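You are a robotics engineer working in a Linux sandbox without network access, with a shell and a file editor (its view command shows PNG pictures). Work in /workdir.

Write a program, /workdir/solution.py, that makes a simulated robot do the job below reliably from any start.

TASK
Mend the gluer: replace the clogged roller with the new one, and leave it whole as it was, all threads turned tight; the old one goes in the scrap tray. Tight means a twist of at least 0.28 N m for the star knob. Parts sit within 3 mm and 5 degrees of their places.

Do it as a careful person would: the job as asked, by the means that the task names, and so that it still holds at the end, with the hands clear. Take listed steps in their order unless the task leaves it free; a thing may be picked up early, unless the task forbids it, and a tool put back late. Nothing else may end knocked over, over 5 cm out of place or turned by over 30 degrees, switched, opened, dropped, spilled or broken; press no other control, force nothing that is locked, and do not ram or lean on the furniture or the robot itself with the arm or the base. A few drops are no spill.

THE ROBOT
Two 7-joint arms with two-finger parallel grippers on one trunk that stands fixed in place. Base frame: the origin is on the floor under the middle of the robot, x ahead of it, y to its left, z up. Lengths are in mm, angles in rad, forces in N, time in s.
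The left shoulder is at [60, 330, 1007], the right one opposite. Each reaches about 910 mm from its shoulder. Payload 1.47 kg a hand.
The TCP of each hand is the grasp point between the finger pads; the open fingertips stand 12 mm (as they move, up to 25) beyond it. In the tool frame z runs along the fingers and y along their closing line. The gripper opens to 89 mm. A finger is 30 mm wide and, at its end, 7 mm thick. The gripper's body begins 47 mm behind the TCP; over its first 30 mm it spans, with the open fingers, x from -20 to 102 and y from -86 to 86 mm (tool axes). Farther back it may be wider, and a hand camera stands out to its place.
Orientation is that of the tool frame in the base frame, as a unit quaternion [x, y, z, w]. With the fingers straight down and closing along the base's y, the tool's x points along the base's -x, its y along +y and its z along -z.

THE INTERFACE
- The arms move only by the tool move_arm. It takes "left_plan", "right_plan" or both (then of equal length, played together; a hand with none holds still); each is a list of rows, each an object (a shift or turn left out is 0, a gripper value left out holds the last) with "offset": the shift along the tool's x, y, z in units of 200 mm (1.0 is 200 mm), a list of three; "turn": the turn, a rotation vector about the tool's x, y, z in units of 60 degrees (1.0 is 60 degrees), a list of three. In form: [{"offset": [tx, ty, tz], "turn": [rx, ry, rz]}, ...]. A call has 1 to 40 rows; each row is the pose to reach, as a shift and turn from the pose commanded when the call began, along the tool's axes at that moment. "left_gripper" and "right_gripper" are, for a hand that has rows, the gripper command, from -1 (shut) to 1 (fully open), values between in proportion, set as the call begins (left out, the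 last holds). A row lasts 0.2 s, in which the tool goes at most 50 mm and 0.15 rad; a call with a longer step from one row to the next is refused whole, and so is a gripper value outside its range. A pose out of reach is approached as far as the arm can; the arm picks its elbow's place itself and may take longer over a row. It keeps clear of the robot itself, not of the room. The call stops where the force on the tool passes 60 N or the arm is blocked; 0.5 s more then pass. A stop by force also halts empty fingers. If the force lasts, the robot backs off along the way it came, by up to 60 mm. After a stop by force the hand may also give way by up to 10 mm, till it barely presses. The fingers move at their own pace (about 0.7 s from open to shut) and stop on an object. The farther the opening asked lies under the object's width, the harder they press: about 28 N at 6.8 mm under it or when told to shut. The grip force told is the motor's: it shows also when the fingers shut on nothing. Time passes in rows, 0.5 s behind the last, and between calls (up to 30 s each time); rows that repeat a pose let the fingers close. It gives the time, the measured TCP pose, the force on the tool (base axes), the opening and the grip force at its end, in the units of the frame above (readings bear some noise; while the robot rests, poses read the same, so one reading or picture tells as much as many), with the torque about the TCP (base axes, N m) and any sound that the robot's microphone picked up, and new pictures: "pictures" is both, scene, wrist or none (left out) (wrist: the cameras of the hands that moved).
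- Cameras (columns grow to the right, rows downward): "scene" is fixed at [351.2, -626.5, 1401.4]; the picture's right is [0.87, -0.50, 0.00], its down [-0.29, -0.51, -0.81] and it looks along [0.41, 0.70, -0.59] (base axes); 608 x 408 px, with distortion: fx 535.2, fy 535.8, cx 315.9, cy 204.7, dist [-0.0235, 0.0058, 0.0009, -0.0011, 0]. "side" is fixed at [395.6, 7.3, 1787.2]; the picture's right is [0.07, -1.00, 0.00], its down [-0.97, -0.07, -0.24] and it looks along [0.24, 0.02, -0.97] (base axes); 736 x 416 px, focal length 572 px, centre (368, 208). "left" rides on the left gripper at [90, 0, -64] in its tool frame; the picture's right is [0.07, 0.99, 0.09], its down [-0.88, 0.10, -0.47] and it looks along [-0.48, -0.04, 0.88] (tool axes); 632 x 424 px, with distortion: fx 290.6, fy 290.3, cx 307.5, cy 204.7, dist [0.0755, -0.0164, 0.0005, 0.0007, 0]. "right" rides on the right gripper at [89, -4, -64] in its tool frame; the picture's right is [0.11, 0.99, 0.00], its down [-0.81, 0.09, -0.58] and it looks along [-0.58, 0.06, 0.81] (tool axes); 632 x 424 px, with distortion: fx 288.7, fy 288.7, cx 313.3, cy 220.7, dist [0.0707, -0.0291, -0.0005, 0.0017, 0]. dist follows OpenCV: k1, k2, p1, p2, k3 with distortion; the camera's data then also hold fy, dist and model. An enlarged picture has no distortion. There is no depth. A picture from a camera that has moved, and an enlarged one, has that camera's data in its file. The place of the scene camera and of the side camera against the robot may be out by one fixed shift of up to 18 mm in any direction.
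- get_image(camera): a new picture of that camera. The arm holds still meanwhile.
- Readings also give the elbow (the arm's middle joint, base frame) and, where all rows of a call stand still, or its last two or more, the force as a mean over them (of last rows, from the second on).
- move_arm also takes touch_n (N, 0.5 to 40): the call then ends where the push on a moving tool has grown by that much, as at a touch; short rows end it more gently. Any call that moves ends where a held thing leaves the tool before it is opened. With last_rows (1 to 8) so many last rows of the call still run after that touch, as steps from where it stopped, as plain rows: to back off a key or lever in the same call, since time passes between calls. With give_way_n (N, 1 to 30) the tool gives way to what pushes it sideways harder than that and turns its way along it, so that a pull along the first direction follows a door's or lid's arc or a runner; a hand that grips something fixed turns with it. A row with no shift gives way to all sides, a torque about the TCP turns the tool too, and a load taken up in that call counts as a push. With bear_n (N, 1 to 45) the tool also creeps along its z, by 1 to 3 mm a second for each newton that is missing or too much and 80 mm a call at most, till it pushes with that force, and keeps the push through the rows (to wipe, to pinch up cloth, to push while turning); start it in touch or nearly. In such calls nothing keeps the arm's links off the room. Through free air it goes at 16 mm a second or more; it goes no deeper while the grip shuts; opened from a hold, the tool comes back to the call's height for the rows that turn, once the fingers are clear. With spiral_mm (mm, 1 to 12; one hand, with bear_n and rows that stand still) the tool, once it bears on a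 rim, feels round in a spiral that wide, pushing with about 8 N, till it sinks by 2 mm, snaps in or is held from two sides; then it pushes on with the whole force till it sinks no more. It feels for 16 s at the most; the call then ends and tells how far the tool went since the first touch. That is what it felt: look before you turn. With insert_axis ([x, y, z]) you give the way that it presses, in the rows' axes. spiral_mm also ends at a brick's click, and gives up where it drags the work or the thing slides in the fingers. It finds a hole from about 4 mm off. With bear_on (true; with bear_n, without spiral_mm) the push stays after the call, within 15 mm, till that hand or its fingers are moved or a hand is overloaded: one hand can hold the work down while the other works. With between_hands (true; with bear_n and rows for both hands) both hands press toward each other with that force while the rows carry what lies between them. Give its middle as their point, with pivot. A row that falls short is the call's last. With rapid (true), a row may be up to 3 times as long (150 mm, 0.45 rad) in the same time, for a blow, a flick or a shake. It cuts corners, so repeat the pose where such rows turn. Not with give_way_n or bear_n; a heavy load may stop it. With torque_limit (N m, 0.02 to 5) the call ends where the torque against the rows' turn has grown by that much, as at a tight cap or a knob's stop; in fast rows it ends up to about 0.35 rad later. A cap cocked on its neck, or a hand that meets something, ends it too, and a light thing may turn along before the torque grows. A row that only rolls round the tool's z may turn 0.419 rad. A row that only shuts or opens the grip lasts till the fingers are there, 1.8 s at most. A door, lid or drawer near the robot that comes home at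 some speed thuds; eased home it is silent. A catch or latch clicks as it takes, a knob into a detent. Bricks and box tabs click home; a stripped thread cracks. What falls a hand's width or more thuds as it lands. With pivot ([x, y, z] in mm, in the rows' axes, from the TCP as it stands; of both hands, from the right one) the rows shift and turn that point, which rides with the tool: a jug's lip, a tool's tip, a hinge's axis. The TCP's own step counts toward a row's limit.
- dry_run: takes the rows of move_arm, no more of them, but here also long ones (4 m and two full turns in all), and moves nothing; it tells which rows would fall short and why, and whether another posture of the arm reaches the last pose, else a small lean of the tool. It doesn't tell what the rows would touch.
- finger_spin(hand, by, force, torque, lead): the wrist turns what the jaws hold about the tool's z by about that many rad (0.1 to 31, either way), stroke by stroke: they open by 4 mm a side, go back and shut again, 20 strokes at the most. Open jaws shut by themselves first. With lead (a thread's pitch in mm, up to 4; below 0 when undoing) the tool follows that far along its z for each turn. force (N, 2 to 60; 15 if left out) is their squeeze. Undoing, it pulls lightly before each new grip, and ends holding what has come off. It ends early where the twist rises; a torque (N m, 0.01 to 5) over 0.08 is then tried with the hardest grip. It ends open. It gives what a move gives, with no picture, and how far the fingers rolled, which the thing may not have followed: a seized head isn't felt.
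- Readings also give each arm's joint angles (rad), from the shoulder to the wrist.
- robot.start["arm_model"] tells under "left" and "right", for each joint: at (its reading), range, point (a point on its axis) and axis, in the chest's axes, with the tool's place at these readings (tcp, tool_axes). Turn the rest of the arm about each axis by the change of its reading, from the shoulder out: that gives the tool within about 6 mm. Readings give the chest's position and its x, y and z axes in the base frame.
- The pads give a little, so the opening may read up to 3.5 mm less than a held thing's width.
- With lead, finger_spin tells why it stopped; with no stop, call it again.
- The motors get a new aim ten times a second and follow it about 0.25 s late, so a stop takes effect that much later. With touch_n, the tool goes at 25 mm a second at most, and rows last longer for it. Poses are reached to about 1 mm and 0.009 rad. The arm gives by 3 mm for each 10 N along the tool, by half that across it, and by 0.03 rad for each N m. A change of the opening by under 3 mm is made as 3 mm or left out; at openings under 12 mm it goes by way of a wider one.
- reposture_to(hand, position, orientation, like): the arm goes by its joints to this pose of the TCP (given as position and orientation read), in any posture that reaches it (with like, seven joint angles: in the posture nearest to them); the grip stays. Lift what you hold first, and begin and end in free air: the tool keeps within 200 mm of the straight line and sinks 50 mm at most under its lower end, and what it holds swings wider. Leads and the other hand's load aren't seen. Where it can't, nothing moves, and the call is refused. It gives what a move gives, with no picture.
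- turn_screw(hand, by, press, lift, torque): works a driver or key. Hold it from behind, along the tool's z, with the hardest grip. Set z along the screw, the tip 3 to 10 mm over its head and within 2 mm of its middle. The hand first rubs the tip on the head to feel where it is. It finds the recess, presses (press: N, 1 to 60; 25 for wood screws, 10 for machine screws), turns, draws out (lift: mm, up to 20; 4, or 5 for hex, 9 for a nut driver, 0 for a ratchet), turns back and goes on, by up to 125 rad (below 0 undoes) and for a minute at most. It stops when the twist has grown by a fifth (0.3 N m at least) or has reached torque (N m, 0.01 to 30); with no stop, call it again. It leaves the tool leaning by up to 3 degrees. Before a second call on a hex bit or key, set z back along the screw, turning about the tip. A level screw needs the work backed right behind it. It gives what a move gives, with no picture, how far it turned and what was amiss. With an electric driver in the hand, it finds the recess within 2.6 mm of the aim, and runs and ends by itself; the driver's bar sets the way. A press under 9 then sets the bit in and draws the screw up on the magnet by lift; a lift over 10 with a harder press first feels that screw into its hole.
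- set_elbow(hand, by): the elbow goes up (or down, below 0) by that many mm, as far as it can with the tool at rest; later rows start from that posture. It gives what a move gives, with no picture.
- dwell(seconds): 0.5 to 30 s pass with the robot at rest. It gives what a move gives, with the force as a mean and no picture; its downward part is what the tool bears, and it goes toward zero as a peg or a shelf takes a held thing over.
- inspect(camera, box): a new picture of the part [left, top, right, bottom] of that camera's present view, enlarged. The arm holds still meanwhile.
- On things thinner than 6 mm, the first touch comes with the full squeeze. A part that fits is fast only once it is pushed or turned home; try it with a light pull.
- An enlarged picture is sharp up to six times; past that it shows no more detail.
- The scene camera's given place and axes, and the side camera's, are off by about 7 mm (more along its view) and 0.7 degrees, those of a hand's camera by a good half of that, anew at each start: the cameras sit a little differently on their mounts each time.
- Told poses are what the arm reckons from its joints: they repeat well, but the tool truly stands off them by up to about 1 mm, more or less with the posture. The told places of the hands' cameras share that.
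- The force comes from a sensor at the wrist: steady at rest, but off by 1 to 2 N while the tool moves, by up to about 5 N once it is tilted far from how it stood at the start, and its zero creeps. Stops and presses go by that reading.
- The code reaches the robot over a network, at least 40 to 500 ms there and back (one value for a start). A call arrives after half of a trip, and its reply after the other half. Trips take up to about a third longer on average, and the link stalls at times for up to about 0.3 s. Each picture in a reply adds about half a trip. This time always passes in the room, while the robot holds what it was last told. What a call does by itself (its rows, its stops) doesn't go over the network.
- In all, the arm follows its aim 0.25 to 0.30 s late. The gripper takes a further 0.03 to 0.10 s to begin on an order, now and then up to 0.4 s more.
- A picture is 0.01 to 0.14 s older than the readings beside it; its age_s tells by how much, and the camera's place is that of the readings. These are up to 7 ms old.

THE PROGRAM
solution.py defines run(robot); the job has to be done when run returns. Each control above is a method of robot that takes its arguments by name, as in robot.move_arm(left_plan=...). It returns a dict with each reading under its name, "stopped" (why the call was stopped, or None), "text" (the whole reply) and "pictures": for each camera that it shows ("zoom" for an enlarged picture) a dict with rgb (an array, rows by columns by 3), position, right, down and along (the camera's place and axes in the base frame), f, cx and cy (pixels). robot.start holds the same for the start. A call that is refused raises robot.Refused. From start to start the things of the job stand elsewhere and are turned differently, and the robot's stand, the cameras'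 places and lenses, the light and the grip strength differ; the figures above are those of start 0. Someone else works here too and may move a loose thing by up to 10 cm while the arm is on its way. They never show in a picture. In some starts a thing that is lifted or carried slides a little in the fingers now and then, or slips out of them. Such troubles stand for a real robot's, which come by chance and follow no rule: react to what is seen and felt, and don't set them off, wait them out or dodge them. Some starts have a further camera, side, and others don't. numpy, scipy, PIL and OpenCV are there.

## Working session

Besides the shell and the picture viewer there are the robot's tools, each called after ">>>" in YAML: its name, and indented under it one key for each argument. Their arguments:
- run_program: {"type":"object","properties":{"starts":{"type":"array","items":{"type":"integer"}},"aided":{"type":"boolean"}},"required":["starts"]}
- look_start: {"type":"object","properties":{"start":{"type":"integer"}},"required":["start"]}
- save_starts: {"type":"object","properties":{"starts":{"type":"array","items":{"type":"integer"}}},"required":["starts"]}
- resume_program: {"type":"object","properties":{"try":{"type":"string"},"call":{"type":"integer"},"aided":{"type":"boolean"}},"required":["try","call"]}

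Start 0 reads:
time: 0.0
left_position: [475.6, 209.1, 1069.6]
left_orientation: [0.0, 1.0, 0.0, 0.0]
left_ft_force: [0.1, 0.1, 0.0]
left_wrist_torque: [-0.01, 0.01, 0.0]
left_width: 88.8
left_grasp_force: 0.0
left_joint angles: [1.85, -0.675, -1.147, 1.878, -0.607, 1.581, -2.344]
left_elbow: [152.0, 477.0, 1249.0]
right_position: [379.1, -98.4, 1119.4]
right_orientation: [0.0, 1.0, 0.0, 0.0]
right_ft_force: [-0.1, 0.0, 0.1]
right_wrist_torque: [0.0, -0.01, 0.0]
right_width: 88.8
right_grasp_force: 0.0
right_joint angles: [0.864, -0.276, -0.195, 1.881, -0.052, 1.531, -2.464]
right_elbow: [47.9, -359.0, 1303.0]
chest position: [0.0, -0.1, 1007.0]
chest axes: [[1.0, 0.0, 0.0], [0.0, 1.0, 0.0], [0.0, 0.0, 1.0]]
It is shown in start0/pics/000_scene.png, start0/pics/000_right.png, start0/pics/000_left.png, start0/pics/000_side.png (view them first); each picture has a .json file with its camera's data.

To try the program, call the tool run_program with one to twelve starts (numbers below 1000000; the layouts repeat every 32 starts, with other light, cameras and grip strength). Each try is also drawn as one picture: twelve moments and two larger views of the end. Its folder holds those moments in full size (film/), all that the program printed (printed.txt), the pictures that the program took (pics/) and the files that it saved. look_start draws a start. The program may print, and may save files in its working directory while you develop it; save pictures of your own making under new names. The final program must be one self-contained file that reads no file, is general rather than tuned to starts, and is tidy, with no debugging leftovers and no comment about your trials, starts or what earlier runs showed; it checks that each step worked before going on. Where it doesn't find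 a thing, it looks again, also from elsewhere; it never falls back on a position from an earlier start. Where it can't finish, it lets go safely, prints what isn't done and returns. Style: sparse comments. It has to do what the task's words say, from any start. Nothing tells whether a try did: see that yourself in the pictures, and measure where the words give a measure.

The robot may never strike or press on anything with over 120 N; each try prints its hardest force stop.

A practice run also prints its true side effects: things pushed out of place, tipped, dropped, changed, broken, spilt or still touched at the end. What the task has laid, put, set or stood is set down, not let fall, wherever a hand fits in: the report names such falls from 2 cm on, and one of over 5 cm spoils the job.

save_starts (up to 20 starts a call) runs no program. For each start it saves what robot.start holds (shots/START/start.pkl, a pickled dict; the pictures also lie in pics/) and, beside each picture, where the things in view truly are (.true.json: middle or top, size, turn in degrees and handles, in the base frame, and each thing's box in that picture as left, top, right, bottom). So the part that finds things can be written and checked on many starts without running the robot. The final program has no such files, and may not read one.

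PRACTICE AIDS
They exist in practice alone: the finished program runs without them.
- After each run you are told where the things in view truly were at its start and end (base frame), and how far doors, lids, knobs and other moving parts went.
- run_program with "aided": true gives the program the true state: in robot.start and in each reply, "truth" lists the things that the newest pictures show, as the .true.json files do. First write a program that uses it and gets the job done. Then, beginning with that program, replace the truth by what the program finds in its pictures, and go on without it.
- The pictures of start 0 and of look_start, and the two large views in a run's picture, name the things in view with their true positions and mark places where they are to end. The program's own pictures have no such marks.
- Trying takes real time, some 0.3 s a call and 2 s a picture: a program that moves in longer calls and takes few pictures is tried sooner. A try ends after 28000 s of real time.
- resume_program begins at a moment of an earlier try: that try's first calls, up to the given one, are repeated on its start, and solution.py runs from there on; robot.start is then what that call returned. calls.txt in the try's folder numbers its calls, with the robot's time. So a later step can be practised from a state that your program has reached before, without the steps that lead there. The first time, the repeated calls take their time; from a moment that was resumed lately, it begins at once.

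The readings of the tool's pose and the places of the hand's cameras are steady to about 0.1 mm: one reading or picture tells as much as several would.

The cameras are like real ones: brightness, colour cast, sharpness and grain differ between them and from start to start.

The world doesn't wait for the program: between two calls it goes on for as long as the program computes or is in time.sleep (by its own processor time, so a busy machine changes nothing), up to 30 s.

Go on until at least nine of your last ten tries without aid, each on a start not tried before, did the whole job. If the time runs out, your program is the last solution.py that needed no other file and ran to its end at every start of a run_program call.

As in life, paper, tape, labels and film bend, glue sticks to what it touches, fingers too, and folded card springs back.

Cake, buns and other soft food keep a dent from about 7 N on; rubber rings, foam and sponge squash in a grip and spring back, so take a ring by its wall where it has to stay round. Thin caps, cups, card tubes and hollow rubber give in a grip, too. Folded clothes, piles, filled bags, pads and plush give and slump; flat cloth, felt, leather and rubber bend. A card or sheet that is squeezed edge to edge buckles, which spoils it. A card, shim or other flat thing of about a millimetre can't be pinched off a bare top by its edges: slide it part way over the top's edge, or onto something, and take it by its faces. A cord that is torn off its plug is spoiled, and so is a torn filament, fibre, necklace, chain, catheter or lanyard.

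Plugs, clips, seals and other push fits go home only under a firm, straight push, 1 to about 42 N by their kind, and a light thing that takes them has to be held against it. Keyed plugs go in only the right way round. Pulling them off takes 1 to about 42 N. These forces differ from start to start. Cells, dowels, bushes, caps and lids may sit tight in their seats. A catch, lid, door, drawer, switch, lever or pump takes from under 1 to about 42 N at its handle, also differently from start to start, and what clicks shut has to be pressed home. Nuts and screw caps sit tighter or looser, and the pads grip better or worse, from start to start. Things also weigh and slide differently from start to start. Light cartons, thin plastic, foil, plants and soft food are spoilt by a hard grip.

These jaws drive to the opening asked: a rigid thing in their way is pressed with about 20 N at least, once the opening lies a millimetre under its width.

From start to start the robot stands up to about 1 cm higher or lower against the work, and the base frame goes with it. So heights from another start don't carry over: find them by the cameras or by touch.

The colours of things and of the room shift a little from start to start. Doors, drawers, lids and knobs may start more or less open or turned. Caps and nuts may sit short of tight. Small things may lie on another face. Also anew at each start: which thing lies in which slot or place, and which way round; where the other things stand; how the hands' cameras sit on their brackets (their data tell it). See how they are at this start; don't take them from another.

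```bash
cd /workdir; ls -laR . | head -50; cat start0/pics/*.json; nproc; python3 -V
```

```text
.:
total 16
drwxr-xr-x  4 agent agent 4096 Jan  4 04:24 .
drwxr-xr-x 22 root  root  4096 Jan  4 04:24 ..
drwxr-xr-x  2 agent agent 4096 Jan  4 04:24 pics
drwxr-xr-x  3 agent agent 4096 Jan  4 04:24 start0

./pics:
total 8
drwxr-xr-x 2 agent agent 4096 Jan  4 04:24 .
drwxr-xr-x 4 agent agent 4096 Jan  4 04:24 ..

./start0:
total 12
drwxr-xr-x 3 agent agent 4096 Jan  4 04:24 .
drwxr-xr-x 4 agent agent 4096 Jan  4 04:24 ..
drwxr-xr-x 2 agent agent 4096 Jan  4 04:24 pics

./start0/pics:
total 1560
drwxr-xr-x 2 agent agent   4096 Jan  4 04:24 .
drwxr-xr-x 3 agent agent   4096 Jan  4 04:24 ..
-rw-r--r-- 1 agent agent    273 Jan  1  1970 000_left.json
-rw-r--r-- 1 agent agent 378744 Jan  1  1970 000_left.png
-rw-r--r-- 1 agent agent    277 Jan  1  1970 000_right.json
-rw-r--r-- 1 agent agent 403764 Jan  1  1970 000_right.png
-rw-r--r-- 1 agent agent    275 Jan  1  1970 000_scene.json
-rw-r--r-- 1 agent agent 347675 Jan  1  1970 000_scene.png
-rw-r--r-- 1 agent agent    192 Jan  1  1970 000_side.json
-rw-r--r-- 1 agent agent 435461 Jan  1  1970 000_side.png
{"position": [385.0, 208.2, 1135.8], "right": [-0.07, 0.9937, -0.0879], "down": [0.8763, 0.1033, 0.4705], "along": [0.4766, -0.0441, -0.878], "f": 290.6, "cx": 307.5, "cy": 204.7, "fy": 290.3, "dist": [0.0755, -0.0164, 0.0005, 0.0007, 0], "model": "radial", "age_s": 0.043}{"position": [289.7, -103.5, 1182.5], "right": [-0.1121, 0.9937, -0.0027], "down": [0.8099, 0.0929, 0.5791], "along": [0.5758, 0.0627, -0.8152], "f": 288.7, "cx": 313.3, "cy": 220.7, "fy": 288.7, "dist": [0.0707, -0.0291, -0.0005, 0.0017, 0], "model": "radial", "age_s": 0.035}{"position": [351.2, -626.5, 1401.4], "right": [0.8659, -0.5003, 0.0], "down": [-0.293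, -0.5072, -0.8105], "along": [0.4055, 0.7018, -0.5857], "f": 535.2, "cx": 315.9, "cy": 204.7, "fy": 535.8, "dist": [-0.0235, 0.0058, 0.0009, -0.0011, 0], "model": "radial", "age_s": 0.049}{"position": [395.6, 7.3, 1787.2], "right": [0.0709, -0.9975, 0.0], "down": [-0.9684, -0.0688, -0.2396], "along": [0.239, 0.017, -0.9709], "f": 571.5, "cx": 368.0, "cy": 208.0, "age_s": 0.044}2
Python 3.13.15
```

View /workdir/start0/pics/000_scene.png

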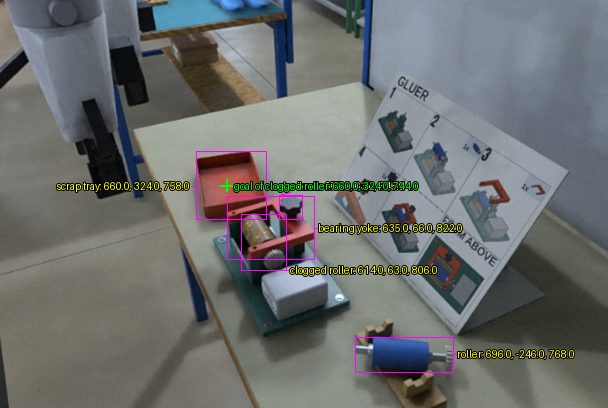

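View /workdir/start0/pics/000_right.png

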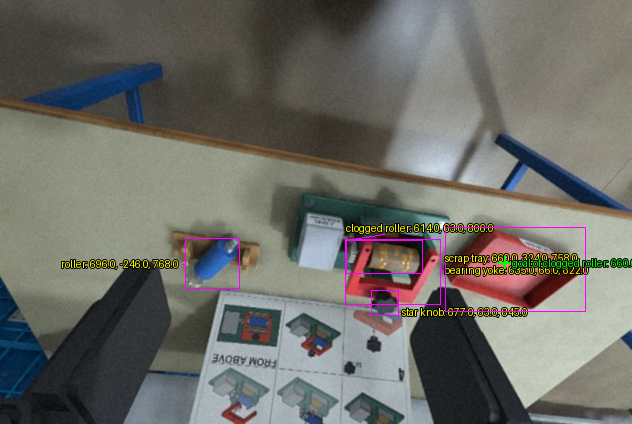

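View /workdir/start0/pics/000_left.png

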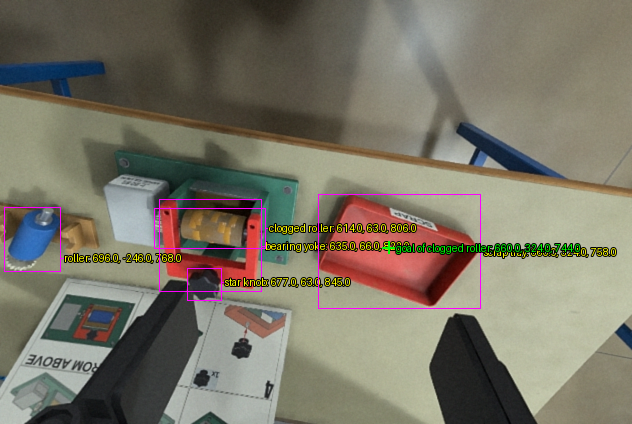

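View /workdir/start0/pics/000_side.png

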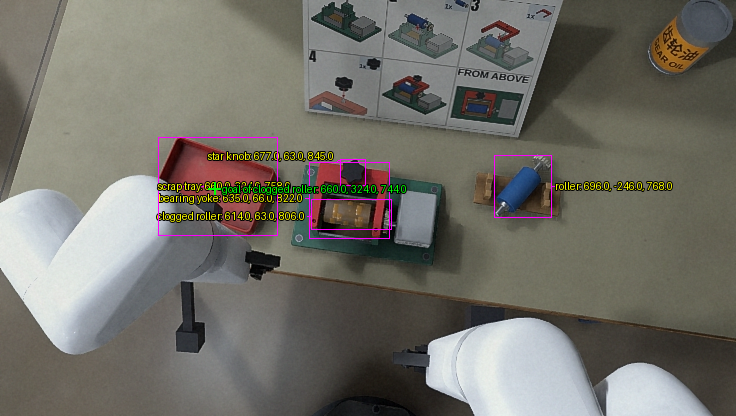

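>>> save_starts:
  starts: [0,1,2,3,4,5,6,7,8,9,10,11,12,13,14,15]

```text
shots/0: start.pkl, pics/000_scene.true.json, pics/000_right.true.json, pics/000_left.true.json, pics/000_side.true.json
shots/1: start.pkl, pics/000_scene.true.json, pics/000_right.true.json, pics/000_left.true.json, pics/000_side.true.json
shots/2: start.pkl, pics/000_scene.true.json, pics/000_right.true.json, pics/000_left.true.json, pics/000_side.true.json
shots/3: start.pkl, pics/000_scene.true.json, pics/000_right.true.json, pics/000_left.true.json, pics/000_side.true.json
shots/4: start.pkl, pics/000_scene.true.json, pics/000_right.true.json, pics/000_left.true.json, pics/000_side.true.json
shots/5: start.pkl, pics/000_scene.true.json, pics/000_right.true.json, pics/000_left.true.json, pics/000_side.true.json
shots/6: start.pkl, pics/000_scene.true.json, pics/000_right.true.json, pics/000_left.true.json, pics/000_side.true.json
shots/7: start.pkl, pics/000_scene.true.json, pics/000_right.true.json, pics/000_left.true.json, pics/000_side.true.json
shots/8: start.pkl, pics/000_scene.true.json, pics/000_right.true.json, pics/000_left.true.json, pics/000_side.true.json
shots/9: start.pkl, pics/000_scene.true.json, pics/000_right.true.json, pics/000_left.true.json, pics/000_side.true.json
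shots/10: start.pkl, pics/000_scene.true.json, pics/000_right.true.json, pics/000_left.true.json, pics/000_side.true.json
shots/11: start.pkl, pics/000_scene.true.json, pics/000_right.true.json, pics/000_left.true.json, pics/000_side.true.json
shots/12: start.pkl, pics/000_scene.true.json, pics/000_right.true.json, pics/000_left.true.json, pics/000_side.true.json
shots/13: start.pkl, pics/000_scene.true.json, pics/000_right.true.json, pics/000_left.true.json, pics/000_side.true.json
shots/14: start.pkl, pics/000_scene.true.json, pics/000_right.true.json, pics/000_left.true.json, pics/000_side.true.json
shots/15: start.pkl, pics/000_scene.true.json, pics/000_right.true.json, pics/000_left.true.json, pics/000_side.true.json
```

```bash
cd /workdir; ls shots/0 shots/0/pics; for f in shots/0/pics/*.true.json; do echo $f; cat $f; echo; done; python3 -c "
import pickle
s=pickle.load(open('shots/0/start.pkl','rb'))
for k,v in s.items():
    if k=='pictures':
        for c,p in v.items(): print(c,{a:(b if a!='rgb' else b.shape) for a,b in p.items()})
    else: print(k,repr(v))
"; pip list 2>/dev/null
```

```text
shots/0:
pics
start.pkl

shots/0/pics:
000_left.json
000_left.png
000_left.true.json
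000_right.json
000_right.png
000_right.true.json
000_scene.json
000_scene.png
000_scene.true.json
000_side.json
000_side.png
000_side.true.json
shots/0/pics/000_left.true.json
{"time_s": 0.0, "things": [{"name": "roller", "centre": [696.0, -246.0, 768.0], "size": [142.0, 42.0, 42.0], "yaw": -38.0, "tilt": 15, "foot_top_z": [743.0, 794.0], "box": [4, 207, 60, 271]}, {"name": "bearing yoke", "centre": [635.0, 66.0, 822.0], "size": [124.0, 118.0, 16.0], "yaw": -94.0, "tilt": 0, "foot_top_z": [814.0, 830.0], "box": [159, 199, 261, 291]}, {"name": "star knob", "centre": [677.0, 63.0, 845.0], "size": [44.0, 39.0, 28.0], "yaw": -130.0, "tilt": 0, "foot_top_z": [831.0, 859.0], "box": [187, 268, 221, 300]}, {"name": "clogged roller", "centre": [614.0, 63.0, 806.0], "size": [142.0, 42.0, 42.0], "yaw": -94.0, "tilt": 0, "foot_top_z": [785.0, 827.0], "box": [154, 208, 265, 248]}, {"name": "cem scrap", "top": [660.0, 324.0, 744.0], "size": [194.0, 124.0], "yaw": -105.0}, {"name": "scrap tray", "centre": [660.0, 324.0, 758.0], "size": [200.0, 130.0, 35.0], "yaw": -105.0, "tilt": 0, "foot_top_z": [740.0, 775.0], "box": [318, 194, 480, 308]}]}
shots/0/pics/000_right.true.json
{"time_s": 0.0, "things": [{"name": "roller", "centre": [696.0, -246.0, 768.0], "size": [142.0, 42.0, 42.0], "yaw": -38.0, "tilt": 15, "foot_top_z": [743.0, 794.0], "box": [185, 238, 239, 288]}, {"name": "bearing yoke", "centre": [635.0, 66.0, 822.0], "size": [124.0, 118.0, 16.0], "yaw": -94.0, "tilt": 0, "foot_top_z": [814.0, 830.0], "box": [345, 239, 440, 304]}, {"name": "star knob", "centre": [677.0, 63.0, 845.0], "size": [44.0, 39.0, 28.0], "yaw": -130.0, "tilt": 0, "foot_top_z": [831.0, 859.0], "box": [371, 290, 398, 315]}, {"name": "clogged roller", "centre": [614.0, 63.0, 806.0], "size": [142.0, 42.0, 42.0],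 "yaw": -94.0, "tilt": 0, "foot_top_z": [785.0, 827.0], "box": [346, 240, 422, 273]}, {"name": "cem scrap", "top": [660.0, 324.0, 744.0], "size": [194.0, 124.0], "yaw": -105.0}, {"name": "scrap tray", "centre": [660.0, 324.0, 758.0], "size": [200.0, 130.0, 35.0], "yaw": -105.0, "tilt": 0, "foot_top_z": [740.0, 775.0], "box": [445, 227, 585, 311]}]}
shots/0/pics/000_scene.true.json
{"time_s": 0.0, "things": [{"name": "roller", "centre": [696.0, -246.0, 768.0], "size": [142.0, 42.0, 42.0], "yaw": -38.0, "tilt": 15, "foot_top_z": [743.0, 794.0], "box": [355, 337, 453, 372]}, {"name": "bearing yoke", "centre": [635.0, 66.0, 822.0], "size": [124.0, 118.0, 16.0], "yaw": -94.0, "tilt": 0, "foot_top_z": [814.0, 830.0], "box": [227, 196, 314, 259]}, {"name": "star knob", "centre": [677.0, 63.0, 845.0], "size": [44.0, 39.0, 28.0], "yaw": -130.0, "tilt": 0, "foot_top_z": [831.0, 859.0], "box": [279, 195, 302, 219]}, {"name": "clogged roller", "centre": [614.0, 63.0, 806.0], "size": [142.0, 42.0, 42.0], "yaw": -94.0, "tilt": 0, "foot_top_z": [785.0, 827.0], "box": [241, 214, 286, 270]}, {"name": "cem scrap", "top": [660.0, 324.0, 744.0], "size": [194.0, 124.0], "yaw": -105.0}, {"name": "scrap tray", "centre": [660.0, 324.0, 758.0], "size": [200.0, 130.0, 35.0], "yaw": -105.0, "tilt": 0, "foot_top_z": [740.0, 775.0], "box": [196, 151, 266, 219]}]}
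shots/0/pics/000_side.true.json
{"time_s": 0.0, "things": [{"name": "roller", "centre": [696.0, -246.0, 768.0], "size": [142.0, 42.0, 42.0], "yaw": -38.0, "tilt": 15, "foot_top_z": [743.0, 794.0], "box": [494, 155, 551, 217]}, {"name": "bearing yoke", "centre": [635.0, 66.0, 822.0], "size": [124.0, 118.0, 16.0], "yaw": -94.0, "tilt": 0, "foot_top_z": [814.0, 830.0], "box": [309, 162, 389, 238]}, {"name": "star knob", "centre": [677.0, 63.0, 845.0], "size": [44.0, 39.0, 28.0], "yaw": -130.0, "tilt": 0, "foot_top_z": [831.0, 859.0], "box": [340, 159, 365, 185]}, {"name": "clogged roller", "centre": [614.0, 63.0, 806.0], "size": [142.0, 42.0, 42.0], "yaw": -94.0, "tilt": 0, "foot_top_z": [785.0, 827.0], "box": [311, 199, 391, 229]}, {"name": "cem scrap", "top": [660.0, 324.0, 744.0], "size": [194.0, 124.0], "yaw": -105.0}, {"name": "scrap tray", "centre": [660.0, 324.0, 758.0], "size": [200.0, 130.0, 35.0], "yaw": -105.0, "tilt": 0, "foot_top_z": [740.0, 775.0], "box": [158, 137, 277, 235]}]}
stopped None
text 'time: 0.0\nleft_position: [475.6, 209.1, 1069.6]\nleft_orientation: [0.0, 1.0, 0.0, 0.0]\nleft_ft_force: [0.1, 0.1, 0.0]\nleft_wrist_torque: [-0.01, 0.01, 0.0]\nleft_width: 88.8\nleft_grasp_force: 0.0\nleft_joint angles: [1.85, -0.675, -1.147, 1.878, -0.607, 1.581, -2.344]\nleft_elbow: [152.0, 477.0, 1249.0]\nright_position: [379.1, -98.4, 1119.4]\nright_orientation: [0.0, 1.0, 0.0, 0.0]\nright_ft_force: [-0.1, 0.0, 0.1]\nright_wrist_torque: [0.0, -0.01, 0.0]\nright_width: 88.8\nright_grasp_force: 0.0\nright_joint angles: [0.864, -0.276, -0.195, 1.881, -0.052, 1.531, -2.464]\nright_elbow: [47.9, -359.0, 1303.0]\nchest position: [0.0, -0.1, 1007.0]\nchest axes: [[1.0, 0.0, 0.0], [0.0, 1.0, 0.0], [0.0, 0.0, 1.0]]'
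time 0.0
left_position [475.6, 209.1, 1069.6]
left_orientation [0.0, 1.0, 0.0, 0.0]
left_ft_force [0.1, 0.1, 0.0]
left_wrist_torque [-0.01, 0.01, 0.0]
left_width 88.8
left_grasp_force 0.0
left_joint angles [1.85, -0.675, -1.147, 1.878, -0.607, 1.581, -2.344]
left_elbow [152.0, 477.0, 1249.0]
right_position [379.1, -98.4, 1119.4]
right_orientation [0.0, 1.0, 0.0, 0.0]
right_ft_force [-0.1, 0.0, 0.1]
right_wrist_torque [0.0, -0.01, 0.0]
right_width 88.8
right_grasp_force 0.0
right_joint angles [0.864, -0.276, -0.195, 1.881, -0.052, 1.531, -2.464]
right_elbow [47.9, -359.0, 1303.0]
chest position [0.0, -0.1, 1007.0]
chest axes [[1.0, 0.0, 0.0], [0.0, 1.0, 0.0], [0.0, 0.0, 1.0]]
scene {'position': array([ 351.2, -626.5, 1401.4]), 'right': array([ 0.8659, -0.5003,  0.    ]), 'down': array([-0.293 , -0.5072, -0.8105]), 'along': array([ 0.4055,  0.7018, -0.5857]), 'f': 535.2, 'cx': 315.9, 'cy': 204.7, 'fy': 535.8, 'dist': array([-0.0235,  0.0058,  0.0009, -0.0011,  0.    ]), 'model': 'radial', 'age_s': 0.049, 'rgb': (408, 608, 3)}
right {'position': array([ 289.7, -103.5, 1182.5]), 'right': array([-0.1121,  0.9937, -0.0027]), 'down': array([0.8099, 0.0929, 0.5791]), 'along': array([ 0.5758,  0.0627, -0.8152]), 'f': 288.7, 'cx': 313.3, 'cy': 220.7, 'fy': 288.7, 'dist': array([ 0.0707, -0.0291, -0.0005,  0.0017,  0.    ]), 'model': 'radial', 'age_s': 0.035, 'rgb': (424, 632, 3)}
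left {'position': array([ 385. ,  208.2, 1135.8]), 'right': array([-0.07  ,  0.9937, -0.0879]), 'down': array([0.8763, 0.1033, 0.4705]), 'along': array([ 0.4766, -0.0441, -0.878 ]), 'f': 290.6, 'cx': 307.5, 'cy': 204.7, 'fy': 290.3, 'dist': array([ 0.0755, -0.0164,  0.0005,  0.0007,  0.    ]), 'model': 'radial', 'age_s': 0.043, 'rgb': (424, 632, 3)}
side {'position': array([ 395.6,    7.3, 1787.2]), 'right': array([ 0.0709, -0.9975,  0.    ]), 'down': array([-0.9684, -0.0688, -0.2396]), 'along': array([ 0.239 ,  0.017 , -0.9709]), 'f': 571.5, 'cx': 368.0, 'cy': 208.0, 'age_s': 0.044, 'rgb': (416, 736, 3)}
arm_model {'left': {'at': [1.84953, -0.67579, -1.14616, 1.87728, -0.60703, 1.58109, -2.34468], 'range': [[-3.05433, 3.05433], [-2.02458, 2.05949], [-3.05433, 3.05433], [-0.05236, 3.15905], [-3.05433, 3.05433], [-1.65806, 3.10669], [-3.05433, 3.05433]], 'point': [[60.0, 330.0, 0.0], [60.0, 330.0, 0.0], [110.4, 506.2, 228.6], [151.8, 476.8, 242.1], [422.3, 263.2, 309.4], [422.3, 263.2, 309.4], [475.5, 208.9, 212.3]], 'axis': [[0.0, 0.0, -1.0], [0.9614, -0.2752, 0.0], [-0.1721, -0.6013, -0.7803], [0.5917, 0.5701, -0.5699], [-0.699, 0.7151, -0.0103], [0.7151, 0.699, 0.0006], [-0.0004, -0.0005, 1.0]], 'slides': [False, False, False, False, False, False, False], 'tcp': [475.5, 209.0, 62.6], 'tool_axes': [[-1.0, -0.0002, -0.0004], [-0.0002, 1.0, 0.0005], [0.0004, 0.0005, -1.0]]}, 'right': {'at': [0.86341, -0.27489, -0.1953, 1.88164, -0.05288, 1.52996, -2.46371], 'range': [[-3.05433, 3.05433], [-2.02458, 2.05949], [-3.05433, 3.05433], [-0.05236, 3.15905], [-3.05433, 3.05433], [-1.65806, 3.10669], [-3.05433, 3.05433]], 'point': [[60.0, -330.0, 0.0], [60.0, -330.0, 0.0], [8.3, -390.4, 282.0], [48.3, -359.4, 296.0], [320.0, -146.1, 359.3], [320.0, -146.1, 359.3], [379.2, -98.5, 262.3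]], 'axis': [[0.0, 0.0, 1.0], [-0.76, 0.6499, 0.0], [-0.1764, -0.2063, 0.9625], [-0.6242, 0.7795, 0.0527], [0.7786, 0.6262, -0.0409], [-0.6267, 0.7792, -0.0002], [0.0001, -0.0001, -1.0]], 'slides': [False, False, False, False, False, False, False], 'tcp': [379.2, -98.5, 112.5], 'tool_axes': [[-1.0, 0.0005, -0.0001], [0.0005, 1.0, -0.0001], [0.0001, -0.0001, -1.0]]}}
```

>>> save_starts:
  starts: [16,17,18,19,20,21,22,23,24,25,26,27,28,29,30,31]

```text
shots/16: start.pkl, pics/000_scene.true.json, pics/000_right.true.json, pics/000_left.true.json, pics/000_side.true.json
shots/17: start.pkl, pics/000_scene.true.json, pics/000_right.true.json, pics/000_left.true.json, pics/000_side.true.json
shots/18: start.pkl, pics/000_scene.true.json, pics/000_right.true.json, pics/000_left.true.json, pics/000_side.true.json
shots/19: start.pkl, pics/000_scene.true.json, pics/000_right.true.json, pics/000_left.true.json, pics/000_side.true.json
shots/20: start.pkl, pics/000_scene.true.json, pics/000_right.true.json, pics/000_left.true.json, pics/000_side.true.json
shots/21: start.pkl, pics/000_scene.true.json, pics/000_right.true.json, pics/000_left.true.json, pics/000_side.true.json
shots/22: start.pkl, pics/000_scene.true.json, pics/000_right.true.json, pics/000_left.true.json, pics/000_side.true.json
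shots/23: start.pkl, pics/000_scene.true.json, pics/000_right.true.json, pics/000_left.true.json, pics/000_side.true.json
shots/24: start.pkl, pics/000_scene.true.json, pics/000_right.true.json, pics/000_left.true.json, pics/000_side.true.json
shots/25: start.pkl, pics/000_scene.true.json, pics/000_right.true.json, pics/000_left.true.json, pics/000_side.true.json
shots/26: start.pkl, pics/000_scene.true.json, pics/000_right.true.json, pics/000_left.true.json, pics/000_side.true.json
shots/27: start.pkl, pics/000_scene.true.json, pics/000_right.true.json, pics/000_left.true.json, pics/000_side.true.json
shots/28: start.pkl, pics/000_scene.true.json, pics/000_right.true.json, pics/000_left.true.json, pics/000_side.true.json
shots/29: start.pkl, pics/000_scene.true.json, pics/000_right.true.json, pics/000_left.true.json, pics/000_side.true.json
shots/30: start.pkl, pics/000_scene.true.json, pics/000_right.true.json, pics/000_left.true.json, pics/000_side.true.json
shots/31: start.pkl, pics/000_scene.true.json, pics/000_right.true.json, pics/000_left.true.json, pics/000_side.true.json
```

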